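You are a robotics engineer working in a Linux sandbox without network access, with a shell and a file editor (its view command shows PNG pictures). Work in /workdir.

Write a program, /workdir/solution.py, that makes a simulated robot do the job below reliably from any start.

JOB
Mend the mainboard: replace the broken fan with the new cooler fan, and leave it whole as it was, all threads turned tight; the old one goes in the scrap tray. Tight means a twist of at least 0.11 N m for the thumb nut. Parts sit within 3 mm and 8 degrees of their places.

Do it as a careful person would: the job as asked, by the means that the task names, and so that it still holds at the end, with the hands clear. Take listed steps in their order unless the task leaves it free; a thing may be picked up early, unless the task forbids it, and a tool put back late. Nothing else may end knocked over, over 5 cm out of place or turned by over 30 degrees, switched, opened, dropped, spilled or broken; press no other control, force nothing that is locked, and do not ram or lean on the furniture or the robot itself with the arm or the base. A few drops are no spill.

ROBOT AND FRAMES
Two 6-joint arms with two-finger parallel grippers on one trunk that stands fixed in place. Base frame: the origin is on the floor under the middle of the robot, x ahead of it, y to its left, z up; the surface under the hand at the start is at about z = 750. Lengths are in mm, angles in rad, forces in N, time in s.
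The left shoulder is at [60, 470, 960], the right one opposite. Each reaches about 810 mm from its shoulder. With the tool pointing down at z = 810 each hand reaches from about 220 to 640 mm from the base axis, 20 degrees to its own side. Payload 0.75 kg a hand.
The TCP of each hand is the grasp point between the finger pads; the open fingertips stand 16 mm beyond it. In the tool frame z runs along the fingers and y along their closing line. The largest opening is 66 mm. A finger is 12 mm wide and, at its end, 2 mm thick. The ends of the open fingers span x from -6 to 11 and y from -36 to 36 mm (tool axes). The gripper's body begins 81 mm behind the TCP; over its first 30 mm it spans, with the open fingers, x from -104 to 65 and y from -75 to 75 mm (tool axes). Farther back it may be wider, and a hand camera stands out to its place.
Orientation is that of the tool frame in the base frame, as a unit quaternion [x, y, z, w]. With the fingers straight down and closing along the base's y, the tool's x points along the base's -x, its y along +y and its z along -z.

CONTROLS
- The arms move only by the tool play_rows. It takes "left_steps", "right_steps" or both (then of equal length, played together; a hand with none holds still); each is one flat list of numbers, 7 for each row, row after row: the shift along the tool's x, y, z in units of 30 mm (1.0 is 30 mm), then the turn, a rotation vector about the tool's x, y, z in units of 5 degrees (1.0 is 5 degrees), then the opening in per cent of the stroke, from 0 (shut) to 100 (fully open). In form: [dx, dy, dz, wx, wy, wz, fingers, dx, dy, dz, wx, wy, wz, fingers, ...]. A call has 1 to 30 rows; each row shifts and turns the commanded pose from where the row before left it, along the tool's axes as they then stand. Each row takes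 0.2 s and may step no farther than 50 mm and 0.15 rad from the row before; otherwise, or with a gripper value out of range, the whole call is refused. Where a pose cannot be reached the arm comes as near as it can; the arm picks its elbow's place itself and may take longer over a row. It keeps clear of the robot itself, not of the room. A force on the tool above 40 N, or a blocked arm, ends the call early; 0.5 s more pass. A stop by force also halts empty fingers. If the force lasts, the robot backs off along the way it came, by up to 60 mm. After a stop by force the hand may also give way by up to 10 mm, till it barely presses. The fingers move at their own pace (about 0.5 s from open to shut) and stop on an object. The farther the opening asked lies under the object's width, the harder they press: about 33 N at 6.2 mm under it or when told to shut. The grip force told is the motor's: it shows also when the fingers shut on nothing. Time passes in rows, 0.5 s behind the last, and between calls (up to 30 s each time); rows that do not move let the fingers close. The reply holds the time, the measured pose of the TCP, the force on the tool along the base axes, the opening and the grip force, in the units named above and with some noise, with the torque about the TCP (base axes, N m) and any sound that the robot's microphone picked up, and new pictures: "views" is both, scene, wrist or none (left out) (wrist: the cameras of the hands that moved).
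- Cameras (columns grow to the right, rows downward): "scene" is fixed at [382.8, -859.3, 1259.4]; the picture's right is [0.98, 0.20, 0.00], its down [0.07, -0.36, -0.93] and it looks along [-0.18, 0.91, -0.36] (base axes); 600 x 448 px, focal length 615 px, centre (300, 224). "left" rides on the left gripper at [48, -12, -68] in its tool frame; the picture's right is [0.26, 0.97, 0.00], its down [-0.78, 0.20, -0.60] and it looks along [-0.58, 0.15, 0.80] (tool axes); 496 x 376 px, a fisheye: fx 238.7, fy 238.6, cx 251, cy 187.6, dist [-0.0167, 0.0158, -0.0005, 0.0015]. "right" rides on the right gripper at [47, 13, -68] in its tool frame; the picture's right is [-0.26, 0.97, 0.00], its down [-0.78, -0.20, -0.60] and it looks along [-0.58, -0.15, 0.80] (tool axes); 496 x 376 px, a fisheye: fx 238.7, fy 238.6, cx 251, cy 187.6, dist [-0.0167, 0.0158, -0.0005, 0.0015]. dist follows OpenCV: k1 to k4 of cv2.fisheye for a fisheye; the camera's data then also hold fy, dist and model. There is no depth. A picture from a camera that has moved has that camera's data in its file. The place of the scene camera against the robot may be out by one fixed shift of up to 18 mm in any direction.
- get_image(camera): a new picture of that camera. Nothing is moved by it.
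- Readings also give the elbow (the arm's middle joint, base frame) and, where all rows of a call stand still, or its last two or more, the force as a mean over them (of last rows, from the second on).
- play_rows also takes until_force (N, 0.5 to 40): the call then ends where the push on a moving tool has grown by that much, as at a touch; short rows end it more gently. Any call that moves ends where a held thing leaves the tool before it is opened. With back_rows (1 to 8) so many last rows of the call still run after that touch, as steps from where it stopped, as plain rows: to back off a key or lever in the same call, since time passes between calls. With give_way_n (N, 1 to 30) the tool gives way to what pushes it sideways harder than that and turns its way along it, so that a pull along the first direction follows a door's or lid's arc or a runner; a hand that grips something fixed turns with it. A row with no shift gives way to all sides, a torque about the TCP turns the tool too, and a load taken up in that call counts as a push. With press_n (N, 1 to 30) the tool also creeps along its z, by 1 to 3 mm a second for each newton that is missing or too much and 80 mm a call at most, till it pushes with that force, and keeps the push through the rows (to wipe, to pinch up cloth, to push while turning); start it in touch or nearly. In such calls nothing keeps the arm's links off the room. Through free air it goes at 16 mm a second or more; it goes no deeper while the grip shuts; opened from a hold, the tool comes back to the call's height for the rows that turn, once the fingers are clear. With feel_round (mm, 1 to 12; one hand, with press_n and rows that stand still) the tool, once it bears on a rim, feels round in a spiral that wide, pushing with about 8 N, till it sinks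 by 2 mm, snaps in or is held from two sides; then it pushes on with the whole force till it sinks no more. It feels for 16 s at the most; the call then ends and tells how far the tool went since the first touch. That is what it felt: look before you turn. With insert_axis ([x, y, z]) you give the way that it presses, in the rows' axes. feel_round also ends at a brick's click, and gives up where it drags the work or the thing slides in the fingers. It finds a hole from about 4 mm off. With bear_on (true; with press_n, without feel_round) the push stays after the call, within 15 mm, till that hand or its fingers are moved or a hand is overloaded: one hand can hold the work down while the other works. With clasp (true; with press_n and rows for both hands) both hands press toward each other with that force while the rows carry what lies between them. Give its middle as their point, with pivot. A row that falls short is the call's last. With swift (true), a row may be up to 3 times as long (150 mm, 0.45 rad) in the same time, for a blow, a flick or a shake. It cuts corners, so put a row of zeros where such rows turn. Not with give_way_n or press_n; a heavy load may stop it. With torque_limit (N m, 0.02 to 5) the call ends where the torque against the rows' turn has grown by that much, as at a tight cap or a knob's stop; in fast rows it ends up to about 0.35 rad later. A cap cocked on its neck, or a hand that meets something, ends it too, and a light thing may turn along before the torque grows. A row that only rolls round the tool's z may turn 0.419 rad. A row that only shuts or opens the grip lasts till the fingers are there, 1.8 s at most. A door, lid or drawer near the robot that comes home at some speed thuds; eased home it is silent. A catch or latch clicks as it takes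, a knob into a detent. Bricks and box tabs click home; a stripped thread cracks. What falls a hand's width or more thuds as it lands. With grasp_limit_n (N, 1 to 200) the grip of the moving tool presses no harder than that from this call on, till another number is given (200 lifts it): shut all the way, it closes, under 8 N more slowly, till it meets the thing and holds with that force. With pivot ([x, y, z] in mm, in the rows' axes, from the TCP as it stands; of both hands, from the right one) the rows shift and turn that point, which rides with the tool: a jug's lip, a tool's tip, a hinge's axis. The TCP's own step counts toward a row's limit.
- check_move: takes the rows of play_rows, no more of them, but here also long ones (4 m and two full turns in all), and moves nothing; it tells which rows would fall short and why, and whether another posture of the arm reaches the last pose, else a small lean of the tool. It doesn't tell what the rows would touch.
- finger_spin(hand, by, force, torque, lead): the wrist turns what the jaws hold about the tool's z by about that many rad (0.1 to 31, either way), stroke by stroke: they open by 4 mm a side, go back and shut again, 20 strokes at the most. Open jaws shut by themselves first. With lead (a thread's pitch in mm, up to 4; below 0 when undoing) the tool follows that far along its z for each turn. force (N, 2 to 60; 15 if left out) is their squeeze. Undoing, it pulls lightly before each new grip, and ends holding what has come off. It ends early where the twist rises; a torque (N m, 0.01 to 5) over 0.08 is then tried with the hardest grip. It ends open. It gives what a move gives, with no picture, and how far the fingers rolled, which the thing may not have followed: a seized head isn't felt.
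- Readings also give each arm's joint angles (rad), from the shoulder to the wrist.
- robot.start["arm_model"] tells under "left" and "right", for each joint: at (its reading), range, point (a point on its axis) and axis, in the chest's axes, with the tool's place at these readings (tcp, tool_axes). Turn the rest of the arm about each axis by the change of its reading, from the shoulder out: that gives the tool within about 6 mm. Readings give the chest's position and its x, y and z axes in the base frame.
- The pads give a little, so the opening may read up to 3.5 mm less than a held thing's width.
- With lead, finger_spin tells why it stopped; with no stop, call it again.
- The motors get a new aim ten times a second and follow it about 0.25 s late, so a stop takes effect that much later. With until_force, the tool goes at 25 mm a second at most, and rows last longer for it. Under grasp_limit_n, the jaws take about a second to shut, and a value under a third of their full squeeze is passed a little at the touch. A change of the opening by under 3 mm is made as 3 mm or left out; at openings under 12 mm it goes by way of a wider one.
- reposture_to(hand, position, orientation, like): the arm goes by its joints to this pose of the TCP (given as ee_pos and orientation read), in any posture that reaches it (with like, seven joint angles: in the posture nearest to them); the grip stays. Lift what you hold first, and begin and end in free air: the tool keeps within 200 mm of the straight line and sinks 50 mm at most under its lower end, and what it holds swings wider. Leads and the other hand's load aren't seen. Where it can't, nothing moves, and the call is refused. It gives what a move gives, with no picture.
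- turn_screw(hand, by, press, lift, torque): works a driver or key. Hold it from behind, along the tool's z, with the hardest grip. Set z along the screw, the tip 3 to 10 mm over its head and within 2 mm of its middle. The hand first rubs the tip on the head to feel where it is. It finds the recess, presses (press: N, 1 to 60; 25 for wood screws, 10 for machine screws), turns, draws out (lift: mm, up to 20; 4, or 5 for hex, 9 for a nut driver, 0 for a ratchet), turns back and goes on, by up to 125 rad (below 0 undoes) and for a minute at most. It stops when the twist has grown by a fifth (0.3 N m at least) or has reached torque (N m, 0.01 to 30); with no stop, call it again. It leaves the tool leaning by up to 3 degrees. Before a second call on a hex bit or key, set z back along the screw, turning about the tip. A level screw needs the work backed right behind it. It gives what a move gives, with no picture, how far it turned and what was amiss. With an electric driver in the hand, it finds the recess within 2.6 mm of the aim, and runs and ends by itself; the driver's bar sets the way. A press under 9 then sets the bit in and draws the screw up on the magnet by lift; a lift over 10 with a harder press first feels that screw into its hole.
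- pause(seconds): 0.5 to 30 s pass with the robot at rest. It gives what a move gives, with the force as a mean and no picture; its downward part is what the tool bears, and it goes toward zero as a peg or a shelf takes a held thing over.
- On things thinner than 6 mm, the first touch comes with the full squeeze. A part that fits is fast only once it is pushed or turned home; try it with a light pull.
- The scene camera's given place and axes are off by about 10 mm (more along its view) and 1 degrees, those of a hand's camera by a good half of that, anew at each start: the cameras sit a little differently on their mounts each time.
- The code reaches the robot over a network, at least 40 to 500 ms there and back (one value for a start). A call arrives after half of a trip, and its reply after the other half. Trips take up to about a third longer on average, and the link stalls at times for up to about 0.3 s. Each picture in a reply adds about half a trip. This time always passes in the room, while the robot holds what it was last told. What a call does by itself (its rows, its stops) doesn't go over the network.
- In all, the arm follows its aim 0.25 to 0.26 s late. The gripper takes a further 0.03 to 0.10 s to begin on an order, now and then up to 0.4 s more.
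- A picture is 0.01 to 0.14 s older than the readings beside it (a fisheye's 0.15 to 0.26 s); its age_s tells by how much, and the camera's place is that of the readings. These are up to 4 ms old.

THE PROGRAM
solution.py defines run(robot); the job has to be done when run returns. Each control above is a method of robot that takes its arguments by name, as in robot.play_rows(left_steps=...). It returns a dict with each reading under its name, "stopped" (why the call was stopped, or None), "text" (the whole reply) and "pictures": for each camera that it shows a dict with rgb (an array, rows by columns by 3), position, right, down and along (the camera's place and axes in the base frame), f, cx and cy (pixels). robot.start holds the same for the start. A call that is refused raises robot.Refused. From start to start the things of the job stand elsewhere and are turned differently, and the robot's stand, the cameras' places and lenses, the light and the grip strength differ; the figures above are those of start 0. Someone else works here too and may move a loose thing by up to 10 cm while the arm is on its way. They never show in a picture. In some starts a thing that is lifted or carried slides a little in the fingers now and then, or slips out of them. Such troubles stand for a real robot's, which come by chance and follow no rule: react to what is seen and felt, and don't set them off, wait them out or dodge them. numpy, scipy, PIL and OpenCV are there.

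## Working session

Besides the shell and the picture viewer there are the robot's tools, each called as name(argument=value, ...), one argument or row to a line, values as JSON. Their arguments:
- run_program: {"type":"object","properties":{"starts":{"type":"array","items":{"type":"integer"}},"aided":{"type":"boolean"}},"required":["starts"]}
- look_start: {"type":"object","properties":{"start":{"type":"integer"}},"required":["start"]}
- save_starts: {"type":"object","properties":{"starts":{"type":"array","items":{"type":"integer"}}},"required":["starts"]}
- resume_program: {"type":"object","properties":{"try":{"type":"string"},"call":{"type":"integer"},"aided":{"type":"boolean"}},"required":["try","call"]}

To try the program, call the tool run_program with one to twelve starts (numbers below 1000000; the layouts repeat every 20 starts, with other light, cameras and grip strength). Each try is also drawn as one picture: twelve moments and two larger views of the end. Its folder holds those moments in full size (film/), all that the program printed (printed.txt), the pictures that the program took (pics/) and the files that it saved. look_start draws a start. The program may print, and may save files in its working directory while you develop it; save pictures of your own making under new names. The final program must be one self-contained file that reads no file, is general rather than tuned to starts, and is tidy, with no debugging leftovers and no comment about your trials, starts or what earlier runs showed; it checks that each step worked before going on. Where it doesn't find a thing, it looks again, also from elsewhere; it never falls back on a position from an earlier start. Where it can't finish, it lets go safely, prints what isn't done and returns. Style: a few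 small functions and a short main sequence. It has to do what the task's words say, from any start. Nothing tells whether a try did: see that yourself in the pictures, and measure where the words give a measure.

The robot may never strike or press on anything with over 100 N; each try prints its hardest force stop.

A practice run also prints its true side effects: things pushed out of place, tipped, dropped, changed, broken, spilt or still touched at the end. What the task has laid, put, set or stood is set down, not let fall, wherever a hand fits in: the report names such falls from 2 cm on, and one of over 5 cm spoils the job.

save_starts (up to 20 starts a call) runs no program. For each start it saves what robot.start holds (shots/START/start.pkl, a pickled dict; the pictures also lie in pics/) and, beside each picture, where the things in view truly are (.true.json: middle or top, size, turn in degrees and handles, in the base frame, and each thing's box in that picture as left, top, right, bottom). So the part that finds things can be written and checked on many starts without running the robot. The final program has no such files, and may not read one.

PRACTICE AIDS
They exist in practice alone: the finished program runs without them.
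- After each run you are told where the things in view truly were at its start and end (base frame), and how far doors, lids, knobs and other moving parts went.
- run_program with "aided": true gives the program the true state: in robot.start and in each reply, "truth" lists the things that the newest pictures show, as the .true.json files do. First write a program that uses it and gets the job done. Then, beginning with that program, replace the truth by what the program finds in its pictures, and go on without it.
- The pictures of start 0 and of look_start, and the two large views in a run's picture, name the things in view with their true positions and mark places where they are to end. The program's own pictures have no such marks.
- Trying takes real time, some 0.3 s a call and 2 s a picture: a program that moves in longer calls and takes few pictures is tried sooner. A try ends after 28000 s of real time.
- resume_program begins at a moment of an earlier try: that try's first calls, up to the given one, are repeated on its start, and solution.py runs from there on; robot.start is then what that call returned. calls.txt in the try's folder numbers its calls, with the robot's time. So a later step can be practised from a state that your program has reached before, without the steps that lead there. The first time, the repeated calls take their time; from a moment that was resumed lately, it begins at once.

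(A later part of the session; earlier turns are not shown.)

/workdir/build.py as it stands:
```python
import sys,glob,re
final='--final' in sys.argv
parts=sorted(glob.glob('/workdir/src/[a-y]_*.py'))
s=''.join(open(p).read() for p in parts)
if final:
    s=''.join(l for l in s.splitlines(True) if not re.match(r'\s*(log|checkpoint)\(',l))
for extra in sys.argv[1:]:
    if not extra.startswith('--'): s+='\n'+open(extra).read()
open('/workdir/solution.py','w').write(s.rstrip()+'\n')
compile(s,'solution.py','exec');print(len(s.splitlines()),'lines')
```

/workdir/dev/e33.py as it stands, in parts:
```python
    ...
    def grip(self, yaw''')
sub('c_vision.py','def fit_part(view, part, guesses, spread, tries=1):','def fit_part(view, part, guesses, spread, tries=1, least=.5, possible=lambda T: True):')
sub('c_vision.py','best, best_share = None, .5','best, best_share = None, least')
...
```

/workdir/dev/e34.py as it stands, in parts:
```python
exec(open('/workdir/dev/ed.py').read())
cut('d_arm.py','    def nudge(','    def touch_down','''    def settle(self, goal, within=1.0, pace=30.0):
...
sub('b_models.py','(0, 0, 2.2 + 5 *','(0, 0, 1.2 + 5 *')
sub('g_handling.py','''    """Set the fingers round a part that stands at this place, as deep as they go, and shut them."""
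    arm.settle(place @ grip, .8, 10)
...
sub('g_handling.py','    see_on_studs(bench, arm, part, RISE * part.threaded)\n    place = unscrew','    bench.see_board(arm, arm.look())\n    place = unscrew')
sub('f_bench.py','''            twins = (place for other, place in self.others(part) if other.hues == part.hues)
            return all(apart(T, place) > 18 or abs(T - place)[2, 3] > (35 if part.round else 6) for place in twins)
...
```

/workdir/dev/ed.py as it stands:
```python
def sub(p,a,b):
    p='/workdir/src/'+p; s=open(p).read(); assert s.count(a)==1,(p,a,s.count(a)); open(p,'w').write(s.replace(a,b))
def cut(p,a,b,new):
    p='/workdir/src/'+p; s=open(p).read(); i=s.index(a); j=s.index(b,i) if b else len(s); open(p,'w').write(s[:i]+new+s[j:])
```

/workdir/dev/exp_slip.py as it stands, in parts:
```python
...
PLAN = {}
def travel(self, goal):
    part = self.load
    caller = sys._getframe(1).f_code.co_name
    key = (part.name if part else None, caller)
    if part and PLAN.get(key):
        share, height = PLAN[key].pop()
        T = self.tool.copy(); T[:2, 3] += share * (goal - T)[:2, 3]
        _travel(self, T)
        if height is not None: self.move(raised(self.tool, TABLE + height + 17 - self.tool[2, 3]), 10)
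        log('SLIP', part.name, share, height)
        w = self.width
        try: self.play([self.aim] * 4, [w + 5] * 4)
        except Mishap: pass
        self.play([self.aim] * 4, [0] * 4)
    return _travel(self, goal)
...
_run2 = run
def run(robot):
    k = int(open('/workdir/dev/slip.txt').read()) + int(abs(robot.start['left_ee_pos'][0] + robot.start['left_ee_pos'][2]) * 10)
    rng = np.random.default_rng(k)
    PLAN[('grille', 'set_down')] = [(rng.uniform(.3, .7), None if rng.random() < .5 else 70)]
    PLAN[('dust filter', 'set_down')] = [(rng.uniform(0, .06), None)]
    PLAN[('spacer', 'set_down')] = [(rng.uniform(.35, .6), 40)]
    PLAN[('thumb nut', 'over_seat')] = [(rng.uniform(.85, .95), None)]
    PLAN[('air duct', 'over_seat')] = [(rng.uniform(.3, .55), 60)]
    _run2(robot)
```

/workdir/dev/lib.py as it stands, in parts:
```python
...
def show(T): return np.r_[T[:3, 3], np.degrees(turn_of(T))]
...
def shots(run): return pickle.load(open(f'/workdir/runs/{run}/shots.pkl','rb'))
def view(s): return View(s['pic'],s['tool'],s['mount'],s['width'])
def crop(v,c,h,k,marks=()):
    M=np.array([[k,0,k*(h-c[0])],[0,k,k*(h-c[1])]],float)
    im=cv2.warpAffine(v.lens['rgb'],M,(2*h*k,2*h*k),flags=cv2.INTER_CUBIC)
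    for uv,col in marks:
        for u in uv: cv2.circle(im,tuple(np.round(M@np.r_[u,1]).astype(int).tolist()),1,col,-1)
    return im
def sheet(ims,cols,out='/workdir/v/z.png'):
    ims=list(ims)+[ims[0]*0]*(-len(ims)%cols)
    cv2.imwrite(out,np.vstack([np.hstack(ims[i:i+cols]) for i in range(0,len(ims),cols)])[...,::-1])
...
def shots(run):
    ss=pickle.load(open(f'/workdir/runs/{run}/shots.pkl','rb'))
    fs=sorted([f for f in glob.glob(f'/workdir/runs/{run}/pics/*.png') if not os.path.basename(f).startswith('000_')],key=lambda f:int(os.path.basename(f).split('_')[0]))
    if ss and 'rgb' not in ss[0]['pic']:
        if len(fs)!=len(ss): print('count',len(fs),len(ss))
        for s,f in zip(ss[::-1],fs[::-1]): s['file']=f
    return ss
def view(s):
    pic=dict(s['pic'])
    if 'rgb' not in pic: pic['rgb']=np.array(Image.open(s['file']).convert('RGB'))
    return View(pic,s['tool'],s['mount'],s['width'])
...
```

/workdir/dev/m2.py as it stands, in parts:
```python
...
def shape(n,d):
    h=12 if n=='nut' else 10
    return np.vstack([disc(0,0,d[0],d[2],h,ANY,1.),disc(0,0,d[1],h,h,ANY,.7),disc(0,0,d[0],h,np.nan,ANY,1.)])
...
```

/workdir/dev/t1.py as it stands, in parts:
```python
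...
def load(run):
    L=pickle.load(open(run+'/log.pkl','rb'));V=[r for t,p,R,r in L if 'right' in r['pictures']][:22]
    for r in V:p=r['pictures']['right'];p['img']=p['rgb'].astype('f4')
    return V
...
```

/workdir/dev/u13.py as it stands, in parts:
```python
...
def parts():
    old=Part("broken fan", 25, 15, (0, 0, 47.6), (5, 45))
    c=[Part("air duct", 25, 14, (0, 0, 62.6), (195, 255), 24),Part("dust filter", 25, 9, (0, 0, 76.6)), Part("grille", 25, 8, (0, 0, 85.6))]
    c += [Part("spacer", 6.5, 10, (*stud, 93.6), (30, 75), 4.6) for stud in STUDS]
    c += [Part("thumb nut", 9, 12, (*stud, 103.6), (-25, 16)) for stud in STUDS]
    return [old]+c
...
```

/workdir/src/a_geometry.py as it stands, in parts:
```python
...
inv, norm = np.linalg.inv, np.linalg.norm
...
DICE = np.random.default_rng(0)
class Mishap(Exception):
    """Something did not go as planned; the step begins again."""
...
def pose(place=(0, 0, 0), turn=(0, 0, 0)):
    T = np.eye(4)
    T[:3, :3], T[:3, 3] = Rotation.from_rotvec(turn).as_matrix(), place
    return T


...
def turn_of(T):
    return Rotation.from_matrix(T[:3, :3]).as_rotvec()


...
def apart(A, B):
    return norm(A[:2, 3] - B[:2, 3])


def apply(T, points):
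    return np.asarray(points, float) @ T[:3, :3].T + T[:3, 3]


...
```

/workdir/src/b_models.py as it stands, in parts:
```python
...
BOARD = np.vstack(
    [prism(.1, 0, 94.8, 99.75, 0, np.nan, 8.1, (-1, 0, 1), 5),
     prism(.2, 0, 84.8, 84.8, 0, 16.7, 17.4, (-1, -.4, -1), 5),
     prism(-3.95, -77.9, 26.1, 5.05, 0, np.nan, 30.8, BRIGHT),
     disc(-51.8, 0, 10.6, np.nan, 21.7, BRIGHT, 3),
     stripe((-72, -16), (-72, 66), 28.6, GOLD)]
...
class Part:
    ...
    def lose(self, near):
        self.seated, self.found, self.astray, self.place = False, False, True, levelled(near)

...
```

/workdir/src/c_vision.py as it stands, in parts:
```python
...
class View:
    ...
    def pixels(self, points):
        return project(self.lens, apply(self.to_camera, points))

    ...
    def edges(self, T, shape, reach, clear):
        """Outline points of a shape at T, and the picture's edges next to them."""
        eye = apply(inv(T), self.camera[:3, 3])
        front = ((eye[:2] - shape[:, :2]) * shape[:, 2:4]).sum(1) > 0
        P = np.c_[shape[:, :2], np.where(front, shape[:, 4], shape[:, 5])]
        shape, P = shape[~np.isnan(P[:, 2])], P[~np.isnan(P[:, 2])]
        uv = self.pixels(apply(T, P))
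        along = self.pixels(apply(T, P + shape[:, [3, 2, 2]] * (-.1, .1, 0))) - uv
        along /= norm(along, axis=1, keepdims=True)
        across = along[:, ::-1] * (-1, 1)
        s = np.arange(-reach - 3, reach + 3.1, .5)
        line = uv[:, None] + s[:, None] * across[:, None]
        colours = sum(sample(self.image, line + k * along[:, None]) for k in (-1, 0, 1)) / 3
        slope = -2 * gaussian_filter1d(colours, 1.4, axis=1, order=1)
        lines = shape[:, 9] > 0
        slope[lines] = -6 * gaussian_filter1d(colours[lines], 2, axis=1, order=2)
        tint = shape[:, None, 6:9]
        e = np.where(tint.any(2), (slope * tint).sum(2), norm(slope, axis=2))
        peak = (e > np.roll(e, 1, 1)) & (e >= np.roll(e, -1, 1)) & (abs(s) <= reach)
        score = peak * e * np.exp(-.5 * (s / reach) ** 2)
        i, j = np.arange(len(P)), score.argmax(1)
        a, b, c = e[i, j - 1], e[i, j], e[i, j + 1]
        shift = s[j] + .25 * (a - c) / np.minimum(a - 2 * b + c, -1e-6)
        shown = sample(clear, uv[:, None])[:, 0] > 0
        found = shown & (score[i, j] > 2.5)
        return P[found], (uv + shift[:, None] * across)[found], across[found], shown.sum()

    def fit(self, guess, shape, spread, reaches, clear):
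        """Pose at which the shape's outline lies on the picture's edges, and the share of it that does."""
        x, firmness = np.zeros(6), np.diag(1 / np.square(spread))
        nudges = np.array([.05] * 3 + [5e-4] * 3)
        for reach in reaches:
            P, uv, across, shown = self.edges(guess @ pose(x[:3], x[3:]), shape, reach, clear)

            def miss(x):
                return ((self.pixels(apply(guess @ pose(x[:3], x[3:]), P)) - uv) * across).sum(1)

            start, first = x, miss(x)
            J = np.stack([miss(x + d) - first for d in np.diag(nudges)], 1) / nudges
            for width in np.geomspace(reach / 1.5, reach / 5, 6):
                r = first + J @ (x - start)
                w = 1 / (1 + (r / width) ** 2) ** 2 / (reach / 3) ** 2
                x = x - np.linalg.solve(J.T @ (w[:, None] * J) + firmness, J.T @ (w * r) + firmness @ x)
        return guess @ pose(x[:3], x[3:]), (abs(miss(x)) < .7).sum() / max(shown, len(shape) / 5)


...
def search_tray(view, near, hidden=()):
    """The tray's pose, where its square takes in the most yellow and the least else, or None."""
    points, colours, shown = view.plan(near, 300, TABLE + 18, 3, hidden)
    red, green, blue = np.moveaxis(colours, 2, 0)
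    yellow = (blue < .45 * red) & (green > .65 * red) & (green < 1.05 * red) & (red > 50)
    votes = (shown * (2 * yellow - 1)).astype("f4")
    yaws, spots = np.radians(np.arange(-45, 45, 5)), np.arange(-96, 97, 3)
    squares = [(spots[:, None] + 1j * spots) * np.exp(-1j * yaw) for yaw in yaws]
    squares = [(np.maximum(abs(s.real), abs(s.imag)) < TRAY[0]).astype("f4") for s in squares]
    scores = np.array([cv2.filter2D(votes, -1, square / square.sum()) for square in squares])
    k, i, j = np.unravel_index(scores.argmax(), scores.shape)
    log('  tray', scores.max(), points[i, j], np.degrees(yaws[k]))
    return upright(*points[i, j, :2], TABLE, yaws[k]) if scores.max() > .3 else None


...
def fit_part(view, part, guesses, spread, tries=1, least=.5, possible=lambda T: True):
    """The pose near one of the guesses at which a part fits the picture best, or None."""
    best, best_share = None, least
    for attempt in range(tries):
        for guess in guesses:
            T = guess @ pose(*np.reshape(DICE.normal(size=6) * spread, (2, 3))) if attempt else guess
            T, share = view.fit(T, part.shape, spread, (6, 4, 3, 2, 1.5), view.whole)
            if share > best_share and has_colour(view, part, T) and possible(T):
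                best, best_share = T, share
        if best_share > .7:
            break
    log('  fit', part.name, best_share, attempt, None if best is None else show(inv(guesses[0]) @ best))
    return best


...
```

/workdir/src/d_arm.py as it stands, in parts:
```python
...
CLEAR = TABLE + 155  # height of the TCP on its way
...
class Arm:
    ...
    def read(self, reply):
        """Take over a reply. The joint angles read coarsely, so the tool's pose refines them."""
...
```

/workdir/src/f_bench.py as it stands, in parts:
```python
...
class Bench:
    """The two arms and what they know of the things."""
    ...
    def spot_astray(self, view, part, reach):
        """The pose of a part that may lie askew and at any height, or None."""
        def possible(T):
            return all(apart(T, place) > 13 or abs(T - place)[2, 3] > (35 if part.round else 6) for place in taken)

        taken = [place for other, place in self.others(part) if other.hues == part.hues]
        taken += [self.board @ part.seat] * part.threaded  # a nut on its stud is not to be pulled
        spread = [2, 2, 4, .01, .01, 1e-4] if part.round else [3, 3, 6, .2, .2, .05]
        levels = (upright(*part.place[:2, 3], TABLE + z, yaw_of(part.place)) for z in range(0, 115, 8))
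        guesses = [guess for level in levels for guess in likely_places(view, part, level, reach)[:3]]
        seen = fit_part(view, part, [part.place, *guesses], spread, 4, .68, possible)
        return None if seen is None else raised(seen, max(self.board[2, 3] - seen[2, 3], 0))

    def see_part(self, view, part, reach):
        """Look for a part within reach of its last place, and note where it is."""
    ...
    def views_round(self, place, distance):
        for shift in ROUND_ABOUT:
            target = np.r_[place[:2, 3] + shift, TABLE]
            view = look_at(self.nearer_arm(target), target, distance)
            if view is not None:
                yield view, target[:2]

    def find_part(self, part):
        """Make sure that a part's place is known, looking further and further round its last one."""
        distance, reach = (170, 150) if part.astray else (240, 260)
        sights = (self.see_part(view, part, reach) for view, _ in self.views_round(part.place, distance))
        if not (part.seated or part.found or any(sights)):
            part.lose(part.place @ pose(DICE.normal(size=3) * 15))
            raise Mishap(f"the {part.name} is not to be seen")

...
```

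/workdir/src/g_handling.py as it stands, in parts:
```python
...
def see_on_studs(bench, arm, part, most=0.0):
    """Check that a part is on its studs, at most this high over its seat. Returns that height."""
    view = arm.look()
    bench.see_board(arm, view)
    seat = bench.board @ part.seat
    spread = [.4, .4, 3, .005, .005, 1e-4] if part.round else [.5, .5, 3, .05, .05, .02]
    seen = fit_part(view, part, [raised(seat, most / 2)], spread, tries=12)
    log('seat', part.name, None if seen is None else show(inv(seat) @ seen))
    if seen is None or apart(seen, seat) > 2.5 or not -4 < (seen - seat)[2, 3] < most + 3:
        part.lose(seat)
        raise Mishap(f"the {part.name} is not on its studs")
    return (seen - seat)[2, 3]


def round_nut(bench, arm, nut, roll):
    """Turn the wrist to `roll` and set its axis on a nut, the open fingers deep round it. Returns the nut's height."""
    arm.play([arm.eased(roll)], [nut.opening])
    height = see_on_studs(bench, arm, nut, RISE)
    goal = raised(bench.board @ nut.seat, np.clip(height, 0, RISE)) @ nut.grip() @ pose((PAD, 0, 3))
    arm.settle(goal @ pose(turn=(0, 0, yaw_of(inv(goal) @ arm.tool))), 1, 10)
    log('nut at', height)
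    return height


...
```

View /workdir/v/z.png

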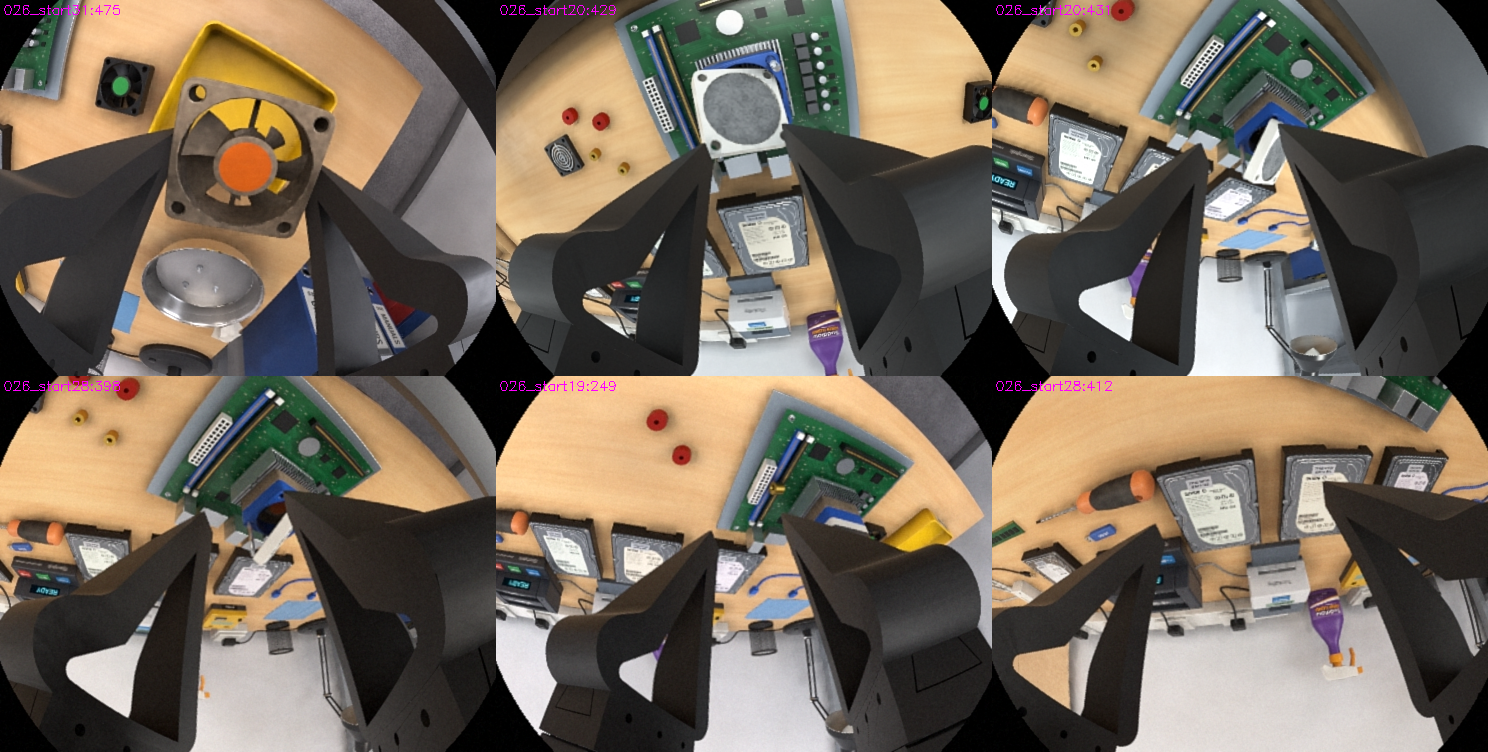

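```bash
cd /workdir; cat > dev/e35.py <<'EOF'
exec(open('/workdir/dev/ed.py').read())
sub('c_vision.py','scores.max() > .3 else None','scores.max() > (.15 if hidden else .4) else None')
sub('c_vision.py','''[found], across[found], shown.sum()''','''[found], across[found], shown''')
sub('c_vision.py','''    def fit(self, guess, shape, spread, reaches, clear):
        """Pose at which the shape's outline lies on the picture's edges, and the share of it that does."""''','''    def fit(self, guess, shape, spread, reaches, clear, in_view):
        """Pose at which the shape's outline lies on the picture's edges, and the share of it that does.

        The share counts against what shows of the outline, but against `in_view` of it at least."""''')
sub('c_vision.py','max(shown, len(shape) / 5)','max(shown.sum(), in_view * len(shown))')
sub('c_vision.py','reaches, clear)\n        if share > .7','reaches, clear, .25)\n        if share > .7')
sub('c_vision.py','(6, 4, 3, 2, 1.5), view.whole)','(6, 4, 3, 2, 1.5), view.whole, .9)')
sub('f_bench.py','''        distance, reach = (170, 150) if part.astray else (240, 260)
        sights = (self.see_part(view, part, reach) for view, _ in self.views_round(part.place, distance))
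''','''        sights = (self.see_part(view, part, 130 if part.astray else 260) for view, _ in self.views_round(part.place, 240))
''')
sub('f_bench.py','range(0, 115, 8)','range(0, 125, 8)')
sub('f_bench.py','''            return all(apart(T, place) > 13 or abs(T - place)[2, 3] > (35 if part.round else 6) for place in taken)
''','''            free = all(apart(T, place) > 13 or abs(T - place)[2, 3] > (35 if part.round else 6) for place in taken)
            return free and apart(T, part.place) < reach
''')
EOF
python3 dev/e35.py; cat > dev/u15.py <<'EOF'
exec(open('/workdir/dev/lib.py').read())
def log(*a):
    if a[0]=='  fit': print(*a)
class R: start=pickle.load(open('/workdir/shots/0/start.pkl','rb'))
for a in sys.argv[1:]:
    run,call=a.split(':'); s=[s for s in shots(run) if s['call']==int(call)][0]
    b=Bench(R); v=view(s)
    cp=pickle.load(open(sorted(f for f in glob.glob(f'/workdir/runs/{run}/cp*.pkl') if int(f[-8:-4])>=int(call))[0],'rb'))
    b.board=cp['board']; parts=[b.old_fan,b.new_fan,*b.covers]
    for p,x in zip(parts,cp['parts']): p.seated,p.place,p.found=x
    p=parts[cp['part']]; p.astray=True; t=time.time()
    T=b.spot_astray(v,p,130); print(a,p.name,None if T is None else show(inv(b.board)@T),time.time()-t)
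EOF
python3 dev/u15.py 026_start20:429 026_start20:427 026_start28:396 026_start28:394; python3 - <<'EOF'
exec(open('/workdir/dev/lib.py').read())
print(len(BOARD), [ (~np.isnan(BOARD[:,4])).sum()])
EOF
```

```text
  fit dust filter 0.68 3 None
026_start20:429 dust filter None 7.210744380950928
  fit dust filter 0.68 3 None
026_start20:427 dust filter None 6.66719913482666
  fit dust filter 0.68 3 None
026_start28:396 dust filter None 6.939518451690674
  fit dust filter 0.68 3 None
026_start28:394 dust filter None 6.878859758377075
688 [np.int64(436)]
```

```bash
cd /workdir; cat > dev/u16.py <<'EOF'
exec(open('/workdir/dev/lib.py').read())
class R: start=pickle.load(open('/workdir/shots/0/start.pkl','rb'))
ims=[]
for a in sys.argv[1:]:
    run,call=a.split(':'); s=[s for s in shots(run) if s['call']==int(call)][0]
    b=Bench(R); v=view(s)
    cp=pickle.load(open(sorted(f for f in glob.glob(f'/workdir/runs/{run}/cp*.pkl') if int(f[-8:-4])>=int(call))[0],'rb'))
    b.board=cp['board']; parts=[b.old_fan,b.new_fan,*b.covers]; p=parts[cp['part']]
    res=[]
    for k in range(1500):
        g=b.board@pose((0,0,110))@pose(DICE.normal(size=3)*12,DICE.normal(size=3)*[.4,.4,.1])
        T,sh=v.fit(g,p.shape,[3,3,6,.2,.2,.05],(6,4,3,2,1.5),v.whole,.9); res.append((sh,T))
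    res.sort(key=lambda r:-r[0])
    for sh,T in res[:3]: print(a,round(sh,2),show(inv(b.board)@T))
    T=res[0][1]; c=v.pixels(T[:3,3]); ims.append(crop(v,c,70,4,[(v.pixels(apply(T,p.shape[:,[0,1,5]])),(255,0,0))]))
sheet(ims,2)
EOF
python3 dev/u16.py 026_start20:429 026_start28:396
```

```text
026_start20:429 0.52 [-12.8   -7.59 105.04 -19.23  15.85  -2.79]
026_start20:429 0.51 [  2.58  -1.33  87.4   -5.65 -15.29  -6.08]
026_start20:429 0.51 [ -3.71  -0.7  102.64   9.37  12.31   0.96]
026_start28:396 0.53 [ -5.05  10.59 112.68  19.22 -16.32  -1.56]
026_start28:396 0.53 [-13.58  -1.95 104.39 -19.09  -2.29  -0.46]
026_start28:396 0.52 [-10.12   8.   105.9   29.14 -17.94   1.49]
```

View /workdir/v/z.png

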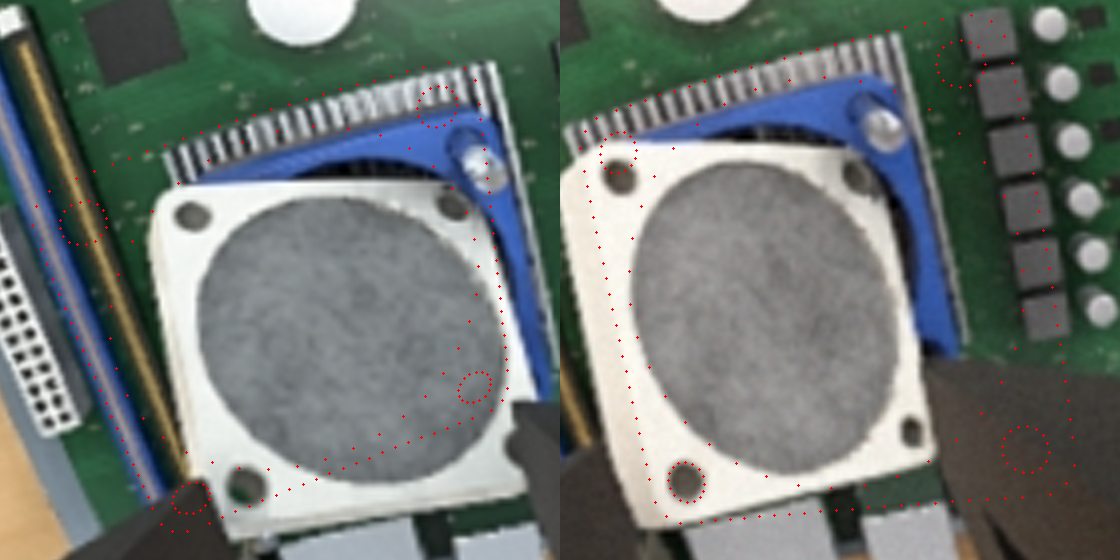

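```bash
cd /workdir; python3 - <<'EOF'
p='/workdir/dev/exp_slip.py'; s=open(p).read()
s=s.replace("T[:2, 3] += share * (goal - T)[:2, 3]","T[:2, 3] += share * (goal - T)[:2, 3]; T[2, 3] = max(T[2, 3], CLEAR - 5)")
i=s.index("    PLAN[('grille'"); j=s.index("    _run2(robot)")
s=s[:i]+"""    PLAN[('grille', 'set_down')] = [(rng.uniform(.3, .8), None)]
    PLAN[('dust filter', 'over_seat')] = [(1.0, None)]
    PLAN[('thumb nut', 'over_seat')] = [(rng.uniform(.9, .94), None)]
"""+s[j:]
open(p,'w').write(s)
EOF
python3 build.py dev/dbg.py dev/exp_slip.py
```

```text
1230 lines
```

run_program(
  starts=[19,20,28,32],
  aided=true,
)

```text
start 19: the program ran to its end; ended at 2120 s after 864 calls; force stops 0; side effects: none; picture: runs/027_start19/film.png
truly, at the start (base frame, mm): mainboard middle [388.0, -135.0, 805.0], turned -86.0 degrees; cooler fan middle [432.0, 14.0, 757.0], turned -85.0 degrees; air duct middle [388.0, -135.0, 820.0], turned -86.0 degrees; dust filter middle [388.0, -135.0, 831.0], turned -86.0 degrees; fan grille middle [388.0, -135.0, 840.0], turned -86.0 degrees; brass spacer middle [366.0, -117.0, 849.0], turned -86.0 degrees; brass spacer middle [409.0, -153.0, 849.0], turned -86.0 degrees; thumb nut middle [366.0, -117.0, 860.0], turned -86.0 degrees; thumb nut middle [409.0, -153.0, 860.0], turned -86.0 degrees; broken fan middle [388.0, -135.0, 805.0], turned -86.0 degrees; scrap top [390.0, 135.0, 754.0], turned -92.0 degrees; scrap tray middle [390.0, 135.0, 765.0], turned -92.0 degrees; patch lead middle [602.0, 9.0, 753.0]
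truly, at the end (base frame, mm): mainboard middle [387.0, -135.0, 805.0], turned -85.0 degrees; fan grille middle [334.0, -376.0, 754.0], turned -85.0 degrees; brass spacer middle [383.0, -344.0, 755.0], turned -95.0 degrees; brass spacer middle [420.0, -334.0, 755.0], turned -78.0 degrees; thumb nut middle [354.0, -311.0, 756.0], turned -132.0 degrees; thumb nut middle [394.0, -294.0, 756.0], turned -170.0 degrees; broken fan middle [391.0, 131.0, 761.0], turned -86.0 degrees; scrap top [390.0, 135.0, 754.0], turned -92.0 degrees; cross screwdriver middle [535.0, -605.0, 765.0], turned -86.0 degrees; hard drive middle [592.0, -445.0, 760.0], turned -89.0 degrees; usb stick middle [600.0, -620.0, 754.0], turned -80.0 degrees; dock clone button middle [659.0, -535.0, 777.0], slid to -0.0 (shut 0.0, open 2.0); hard drive middle [593.0, -316.0, 760.0], turned -91.0 degrees; dock test button middle [659.0, -580.0, 777.0], slid to -0.0 (shut 0.0, open 2.0); scrap tray middle [390.0, 135.0, 765.0], turned -92.0 degrees; dock erase button middle [659.0, -625.0, 777.0], slid to -0.0 (shut 0.0, open 2.0)
truly, parts that move: label print button slides from 0 (shut) to 2 (open) mm: -0 at the start, -0 to -0 on the way, -0 at the end; dock clone button slides from 0 (shut) to 2 (open) mm: -0 at the start, -0 to -0 on the way, -0 at the end; dock test button slides from 0 (shut) to 2 (open) mm: -0 at the start, -0 to -0 on the way, -0 at the end; dock erase button slides from 0 (shut) to 2 (open) mm: -0 at the start, -0 to -0 on the way, -0 at the end
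Mishap: the grille has slipped.
Mishap: the dust filter has slipped.
Mishap: the dust filter is not where it was.
Mishap: the dust filter is not to be seen.
Mishap: the dust filter is not to be seen.
Mishap: the dust filter is not to be seen.
Mishap: the dust filter is not to be seen.
Mishap: the dust filter is not to be seen.
Mishap: the dust filter is not to be seen.
Mishap: the dust filter is not to be seen.
Mishap: the dust filter is not to be seen.
Not done: put_on (dust filter), put_on (grille), put_on (spacer), put_on (spacer), put_on (thumb nut), put_on (thumb nut)

start 20: the program ran to its end; ended at 2458 s after 1260 calls; force stops 0; side effects: none; picture: runs/027_start20/film.png
truly, at the start (base frame, mm): mainboard middle [288.0, -144.0, 805.0], turned -90.0 degrees; cooler fan middle [345.0, 142.0, 757.0], turned -86.0 degrees; air duct middle [288.0, -144.0, 820.0], turned -90.0 degrees; dust filter middle [288.0, -144.0, 831.0], turned -90.0 degrees; fan grille middle [288.0, -144.0, 840.0], turned -90.0 degrees; brass spacer middle [268.0, -124.0, 849.0], turned -90.0 degrees; brass spacer middle [308.0, -164.0, 849.0], turned -90.0 degrees; thumb nut middle [268.0, -124.0, 860.0], turned -90.0 degrees; thumb nut middle [308.0, -164.0, 860.0], turned -90.0 degrees; broken fan middle [288.0, -144.0, 805.0], turned -90.0 degrees; scrap top [265.0, 242.0, 754.0], turned 133.0 degrees; hard drive middle [492.0, -35.0, 760.0], turned -88.0 degrees; cross screwdriver middle [435.0, -455.0, 765.0], turned -86.0 degrees; usb stick middle [500.0, -470.0, 754.0], turned -80.0 degrees; dock erase button middle [559.0, -475.0, 777.0], slid to -0.0 (shut 0.0, open 2.0); dock test button middle [559.0, -430.0, 777.0], slid to -0.0 (shut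 0.0, open 2.0)
truly, at the end (base frame, mm): mainboard middle [288.0, -144.0, 805.0], turned -90.0 degrees; cooler fan middle [287.0, -144.0, 805.0], turned -90.0 degrees; air duct middle [287.0, -144.0, 820.0], turned -90.0 degrees; dust filter middle [278.0, -157.0, 831.0], turned -123.0 degrees; fan grille middle [288.0, -144.0, 840.0], turned -90.0 degrees; brass spacer middle [268.0, -124.0, 849.0], turned -72.0 degrees; brass spacer middle [308.0, -164.0, 849.0], turned -87.0 degrees; thumb nut middle [267.0, -151.0, 853.0], turned 177.0 degrees; thumb nut middle [280.0, -306.0, 756.0], turned -147.0 degrees; broken fan middle [264.0, 244.0, 761.0], turned -84.0 degrees; scrap top [265.0, 242.0, 754.0], turned 133.0 degrees; scrap tray middle [265.0, 242.0, 765.0], turned 133.0 degrees; cross screwdriver middle [435.0, -455.0, 765.0], turned -86.0 degrees; usb stick middle [500.0, -470.0, 754.0], turned -80.0 degrees; memory module middle [440.0, -669.0, 752.0], turned 2.0 degrees; dock erase button middle [559.0, -475.0, 777.0], slid to -0.0 (shut 0.0, open 2.0)
truly, parts that move: dock erase button slides from 0 (shut) to 2 (open) mm: -0 at the start, -0 to -0 on the way, -0 at the end; dock test button slides from 0 (shut) to 2 (open) mm: -0 at the start, -0 to -0 on the way, -0 at the end; dock clone button slides from 0 (shut) to 2 (open) mm: -0 at the start, -0 to -0 on the way, -0 at the end; label print button slides from 0 (shut) to 2 (open) mm: -0 at the start, -0 to -0 on the way, -0 at the end
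Mishap: the grille has slipped.
Mishap: the broken fan is not where it was.
Mishap: the dust filter has slipped.
Mishap: the dust filter is not to be seen.
Mishap: something is in the right hand's way.
Mishap: something is in the right hand's way.
Mishap: something is in the right hand's way.
Mishap: something is in the right hand's way.
Mishap: something is in the right hand's way.
Mishap: something is in the right hand's way.
Mishap: the thumb nut has slipped.
Mishap: the thumb nut is not where it was.
Mishap: the thumb nut is not to be seen.
Mishap: the thumb nut is not to be seen.
Mishap: the thumb nut is not where it was.
Mishap: the thumb nut is not where it was.
Mishap: the thumb nut is not where it was.
Mishap: the thumb nut is not to be seen.
Mishap: the right arm fell short.
Mishap: the thumb nut is not where it was.
Not done: put_on (thumb nut), put_on (thumb nut)

start 28: the program ran to its end; ended at 1407 s after 492 calls; force stops 0; side effects: none; picture: runs/027_start28/film.png
truly, at the start (base frame, mm): mainboard middle [322.0, -256.0, 805.0], turned -107.0 degrees; cooler fan middle [370.0, 5.0, 757.0], turned -82.0 degrees; air duct middle [322.0, -256.0, 820.0], turned -107.0 degrees; dust filter middle [322.0, -256.0, 831.0], turned -107.0 degrees; fan grille middle [322.0, -256.0, 840.0], turned -107.0 degrees; brass spacer middle [308.0, -231.0, 849.0], turned -107.0 degrees; brass spacer middle [335.0, -281.0, 849.0], turned -107.0 degrees; thumb nut middle [308.0, -231.0, 860.0], turned -107.0 degrees; thumb nut middle [335.0, -281.0, 860.0], turned -107.0 degrees; broken fan middle [322.0, -256.0, 805.0], turned -107.0 degrees; scrap top [352.0, 93.0, 754.0], turned -167.0 degrees; scrap tray middle [352.0, 93.0,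 765.0], turned -167.0 degrees; hard drive middle [542.0, -445.0, 760.0], turned -89.0 degrees; hard drive middle [543.0, -316.0, 760.0], turned -91.0 degrees; patch lead middle [552.0, 9.0, 753.0]; cross screwdriver middle [485.0, -605.0, 765.0], turned -86.0 degrees
truly, at the end (base frame, mm): mainboard middle [321.0, -256.0, 805.0], turned -107.0 degrees; cooler fan middle [370.0, 5.0, 757.0], turned -82.0 degrees; air duct middle [321.0, -256.0, 820.0], turned -107.0 degrees; dust filter middle [321.0, -256.0, 831.0], turned -107.0 degrees; fan grille middle [305.0, -355.0, 770.0], turned -107.0 degrees; brass spacer middle [302.0, -463.0, 755.0], turned -107.0 degrees; brass spacer middle [314.0, -425.0, 755.0], turned -107.0 degrees; thumb nut middle [257.0, -454.0, 756.0], turned -167.0 degrees; thumb nut middle [270.0, -408.0, 756.0], turned -159.0 degrees; broken fan middle [321.0, -256.0, 805.0], turned -107.0 degrees; scrap top [352.0, 93.0, 754.0], turned -167.0 degrees; cross screwdriver middle [485.0, -605.0, 765.0], turned -86.0 degrees; hard drive middle [542.0, -445.0, 760.0], turned -89.0 degrees; scrap tray middle [352.0, 93.0, 765.0], turned -167.0 degrees; usb stick middle [550.0, -620.0, 754.0], turned -80.0 degrees; dock clone button middle [609.0, -535.0, 777.0], slid to -0.0 (shut 0.0, open 2.0)
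truly, parts that move: dock clone button slides from 0 (shut) to 2 (open) mm: -0 at the start, -0 to -0 on the way, -0 at the end; dock test button slides from 0 (shut) to 2 (open) mm: -0 at the start, -0 to -0 on the way, -0 at the end; dock erase button slides from 0 (shut) to 2 (open) mm: -0 at the start, -0 to -0 on the way, -0 at the end; label print button slides from 0 (shut) to 2 (open) mm: -0 at the start, -0 to -0 on the way, -0 at the end
Mishap: the grille has slipped.
Mishap: the grille is not to be seen.
Mishap: the grille is not to be seen.
Mishap: the grille is not to be seen.
Mishap: the grille is not to be seen.
Mishap: the grille is not to be seen.
Mishap: the grille is not to be seen.
Mishap: the grille is not to be seen.
Mishap: the grille is not to be seen.
Mishap: the grille is not to be seen.
Not done: lay_aside (grille), lay_aside (dust filter), lay_aside (air duct), scrap (broken fan), put_on (cooler fan), put_on (air duct), put_on (dust filter), put_on (grille), put_on (spacer), put_on (spacer), put_on (thumb nut), put_on (thumb nut)

start 32: the program ran to its end; ended at 1846 s after 1083 calls; force stops 0; side effects: none; picture: runs/027_start32/film.png
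truly, at the start (base frame, mm): mainboard middle [381.0, -184.0, 805.0], turned -89.0 degrees; cooler fan middle [404.0, 54.0, 757.0], turned -79.0 degrees; air duct middle [381.0, -184.0, 820.0], turned -89.0 degrees; dust filter middle [381.0, -184.0, 831.0], turned -89.0 degrees; fan grille middle [381.0, -184.0, 840.0], turned -89.0 degrees; brass spacer middle [361.0, -164.0, 849.0], turned -89.0 degrees; brass spacer middle [402.0, -203.0, 849.0], turned -89.0 degrees; thumb nut middle [361.0, -164.0, 860.0], turned -89.0 degrees; thumb nut middle [402.0, -203.0, 860.0], turned -89.0 degrees; broken fan middle [381.0, -184.0, 805.0], turned -89.0 degrees; scrap top [390.0, 185.0, 754.0], turned -92.0 degrees; scrap tray middle [390.0, 185.0, 765.0], turned -92.0 degrees; hard drive middle [592.0, -395.0, 760.0], turned -89.0 degrees; cross screwdriver middle [535.0, -555.0, 765.0], turned -86.0 degrees; hard drive middle [593.0, -266.0, 760.0], turned -91.0 degrees; dock clone button middle [659.0, -485.0, 777.0], slid to -0.0 (shut 0.0, open 2.0)
truly, at the end (base frame, mm): mainboard middle [380.0, -184.0, 805.0], turned -89.0 degrees; cooler fan middle [381.0, -184.0, 805.0], turned -89.0 degrees; air duct middle [381.0, -184.0, 820.0], turned -89.0 degrees; dust filter middle [381.0, -184.0, 831.0], turned -89.0 degrees; fan grille middle [381.0, -184.0, 840.0], turned -89.0 degrees; brass spacer middle [361.0, -164.0, 849.0], turned -90.0 degrees; brass spacer middle [400.0, -204.0, 849.0], turned -65.0 degrees; thumb nut middle [360.0, -164.0, 860.0], turned 63.0 degrees; thumb nut middle [401.0, -204.0, 860.0], turned 167.0 degrees; broken fan middle [392.0, 182.0, 761.0], turned -89.0 degrees; scrap top [390.0, 185.0, 754.0], turned -92.0 degrees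; cross screwdriver middle [535.0, -555.0, 765.0], turned -86.0 degrees; scrap tray middle [390.0, 185.0, 765.0], turned -92.0 degrees; hard drive middle [592.0, -395.0, 760.0], turned -89.0 degrees; usb stick middle [600.0, -570.0, 754.0], turned -80.0 degrees; dock clone button middle [659.0, -485.0, 777.0], slid to -0.0 (shut 0.0, open 2.0)
truly, parts that move: dock clone button slides from 0 (shut) to 2 (open) mm: -0 at the start, -0 to -0 on the way, -0 at the end; dock test button slides from 0 (shut) to 2 (open) mm: -0 at the start, -0 to -0 on the way, -0 at the end; label print button slides from 0 (shut) to 2 (open) mm: -0 at the start, -0 to -0 on the way, -0 at the end
Mishap: the grille has slipped.
Mishap: the cooler fan is not where it was.
Mishap: the dust filter has slipped.
Mishap: the thumb nut has slipped.
The fan is replaced and both thumb nuts are tight.
```

```bash
cd /workdir; f(){ grep -A$3 -m1 "SLIP $2" runs/027_start$1/log.txt | grep -v "peaks\|settled\|sink\|  board\|WORDS stops\|find_board" | cut -c1-150; }; f 28 grille 60 | head -12; echo; f 19 dust 80 | head -24; echo; f 20 dust 700 | grep -v "look\|None" | head -30; echo; f 20 thumb 300 | grep -v "look" | head -24; python3 - <<'EOF'
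import glob,re,collections,numpy as np
R=collections.defaultdict(list)
for f in glob.glob('/workdir/runs/02[3567]*/log.txt'):
    L=open(f).read().splitlines()
    for i,l in enumerate(L):
        if re.search(r'\d seat \D+\[',l):
            m=re.search(r'fit (\D+) ([\d.]+) ',L[i-1]) or re.search(r'fit (\D+) ([\d.]+) ',L[i-2]); R[m.group(1)].append(float(m.group(2)))
for k,x in R.items(): print(k,len(x),np.sort(x)[:5],np.median(x))
EOF
```

```text
 543 SLIP grille 0.39 None
 546 MISHAP the grille has slipped call 309
 548 dropped grille [ 305.22 -359.99  901.71   22.72  177.48    0.06]
 553 ===== lay_aside grille call 313
 559 look look_at<views_round 315
 559   fit grille 0.68 3 None
 569 look look_at<views_round 317
 569   fit grille 0.68 3 None
 578 look look_at<views_round 319
 578   fit grille 0.68 3 None
 588 look look_at<views_round 321

1183 SLIP dust filter 1.0 None
1187 MISHAP the dust filter has slipped call 660
1189 dropped dust filter [ 394.01 -137.18  901.35    7.24 -179.82   -0.66]
1198 look see_on_studs<recover 666
1198   fit dust filter 0.69 11 [-0.25  0.63 -7.78 -0.2   3.25 -0.92]
1198 seat dust filter [-0.25  0.63 -7.78 -0.2   3.25 -0.92]
1198 ===== put_on dust filter call 666
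1202 look look_at<views_round 668
1202   fit dust filter 0.68 3 None
1211 look look_at<views_round 670
1211   fit dust filter 0.68 3 None
1221 look look_at<views_round 672
1221   fit dust filter 0.68 3 None
1236 look look_at<views_round 675

1270 MISHAP the dust filter has slipped call 714
1272 dropped dust filter [ 291.29 -143.11  897.55   -2.3   179.67   -1.92]
1283   fit dust filter 0.55 11 [-0.6  -0.75 -7.58 -0.59  1.1   0.45]
1283 seat dust filter [-0.6  -0.75 -7.58 -0.59  1.1   0.45]
1283 ===== put_on dust filter call 720
1379 MISHAP the dust filter is not to be seen call 740
1399   fit dust filter 0.56 11 [-1.18 -1.59 -3.4  -6.56  1.89  0.8 ]
1399 seat dust filter [-1.18 -1.59 -3.4  -6.56  1.89  0.8 ]
1399 ===== put_on dust filter call 746
1402   fit dust filter 0.58 11 [-1.69 -1.62 -2.46 -6.06  3.4   0.84]
1402 seat dust filter [-1.69 -1.62 -2.46 -6.06  3.4   0.84]
1402 ===== put_on grille call 749
1409   fit grille 0.86 0 [ 0.32  0.14 -0.83 -0.06  0.02  0.07]
1409 seen grille [ 279.54 -409.06  747.16    0.      0.      2.19] False
1412   fit grille 0.79 0 [-0.21 -0.16  0.91 -0.15  0.2  -0.08]
1412 seen grille [ 279.34 -408.23  748.07    0.      0.      2.11] False
1417 shut grille 49.0 32.7 [ 3.66  1.3  16.95] [-0.9, 0.1, 0.7] call 756
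1420   fit grille 0.85 0 [-0.12 -0.22 -0.12 -0.18  0.04 -0.04]
1428   fit grille 0.88 0 [-0.04  0.01  0.06 -0.03 -0.05 -0.08]
1432 MISHAP something is in the right hand's way call 764
1443   fit grille 0.86 0 [ 0.08  0.   -0.05  0.02  0.12  0.05]
1453 down grille [1.61 0.38 0.07 0.   0.   0.49] [1.9, 0.2, 14.1]
1457   fit grille 0.82 0 [-0.43 -0.38 -0.12 -0.22  0.21  0.21]
1457 seen grille [ 280.52 -408.18  748.02    0.      0.      2.81] False
1465 ===== put_on grille call 783
1471   fit grille 0.83 0 [-0.73 -0.72 -1.21 -0.15  0.03 -0.03]
1471 seen grille [ 280.83 -408.94  746.81    0.      0.      2.78] False
1475   fit grille 0.82 0 [-0.26  0.02  1.3  -0.1   0.3   0.1 ]
1475 seen grille [ 280.56 -407.93  748.11    0.      0.      2.88] False
1481 shut grille 49.0 33.3 [ 3.58 -0.35 17.09] [0.8, 0.6, 4.4] call 791

1986 SLIP thumb nut 0.94 None
1989 MISHAP the thumb nut has slipped call 1101
1991 dropped thumb nut [ 265.12 -134.27  895.5     3.42 -179.6     0.91]
2003   fit thumb nut 0.5 11 None
2003 seat thumb nut None
2003 ===== put_on thumb nut call 1108
2008   fit thumb nut 0.68 3 None
2013   fit thumb nut 0.68 3 None
2019   fit thumb nut 0.68 3 None
2030   fit thumb nut 0.7 3 [  -4.22 -108.39  -65.03   -1.      0.12    0.  ]
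2030 seen thumb nut [ 263.35 -231.15  788.65   -1.      0.1     1.9 ] True
2042   fit thumb nut 0.68 3 None
2042 MISHAP the thumb nut is not where it was call 1120
2051 ===== put_on thumb nut call 1124
2057   fit thumb nut 0.68 3 None
2062   fit thumb nut 0.68 3 None
2068   fit thumb nut 0.68 3 None
2074   fit thumb nut 0.68 3 None
2081   fit thumb nut 0.68 3 None
2087   fit thumb nut 0.68 3 None
2097   fit thumb nut 0.68 3 None
2106   fit thumb nut 0.68 3 None
2106 MISHAP the thumb nut is not to be seen call 1142
2117 ===== put_on thumb nut call 1146
thumb nut 200 [0.62 0.67 0.72 0.72 0.73] 0.85
dust filter 19 [0.55 0.56 0.58 0.69 0.77] 0.83
cooler fan 15 [0.56 0.64 0.65 0.73 0.74] 0.77
air duct 15 [0.71 0.79 0.82 0.83 0.84] 0.86
grille 14 [0.61 0.67 0.71 0.72 0.72] 0.73
spacer 28 [0.61 0.62 0.63 0.66 0.66] 0.72
```

```bash
cd /workdir; python3 - <<'EOF'
import glob,re,collections,numpy as np
R=collections.defaultdict(list)
for f in glob.glob('/workdir/runs/02[23567]*/log.txt'):
    for l in open(f):
        m=re.search(r'\d seat (\D+) \[(.*)\]',l)
        if m: R[m.group(1)].append(np.linalg.norm([float(x) for x in m.group(2).split()][3:]))
for k,x in R.items(): print(k,len(x),np.sort(x)[::-1][:7].round(1))
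EOF
grep -h "peck" runs/02[67]*/log.txt
```

```text
cooler fan 19 [3.8 2.6 2.4 2.3 2.  1.9 1.8]
air duct 19 [2.  1.7 1.6 1.4 1.4 1.4 1.3]
dust filter 23 [7.  6.9 3.4 2.2 1.4 1.4 1.3]
grille 18 [4.4 3.7 3.1 2.8 2.7 2.2 2.2]
spacer 36 [0.7 0.7 0.6 0.6 0.6 0.5 0.4]
thumb nut 208 [0.3 0.3 0.2 0.1 0.1 0.1 0.1]
1685   peck [-0.58 -0.06  4.75] [-1.7, -1.5, 7.7]
1868   peck [-0.71  0.11  4.93] [-5.9, -7.9, 5.7]
1449   peck [-0.47 -0.13  4.8 ] [-0.9, 1.2, 13.7]
1666   peck [-0.31  0.34  4.94] [1.2, 3.0, 11.8]
```

```bash
cd /workdir; cat > dev/e36.py <<'EOF'
exec(open('/workdir/dev/ed.py').read())
cut('g_handling.py',"    log('seat', part.name","def round_nut",'''    log('seat', part.name, None if seen is None else show(inv(seat) @ seen))
    if seen is not None:
        off = inv(seat) @ seen
        if norm(off[:2, 3]) < 2.5 and -4 < off[2, 3] < most + 3 and norm(turn_of(off)) < .1:
            return off[2, 3]
    part.lose(seat)
    raise Mishap(f"the {part.name} is not on its studs")


''')
EOF
python3 dev/e36.py; python3 build.py dev/dbg.py
```

```text
1204 lines
```

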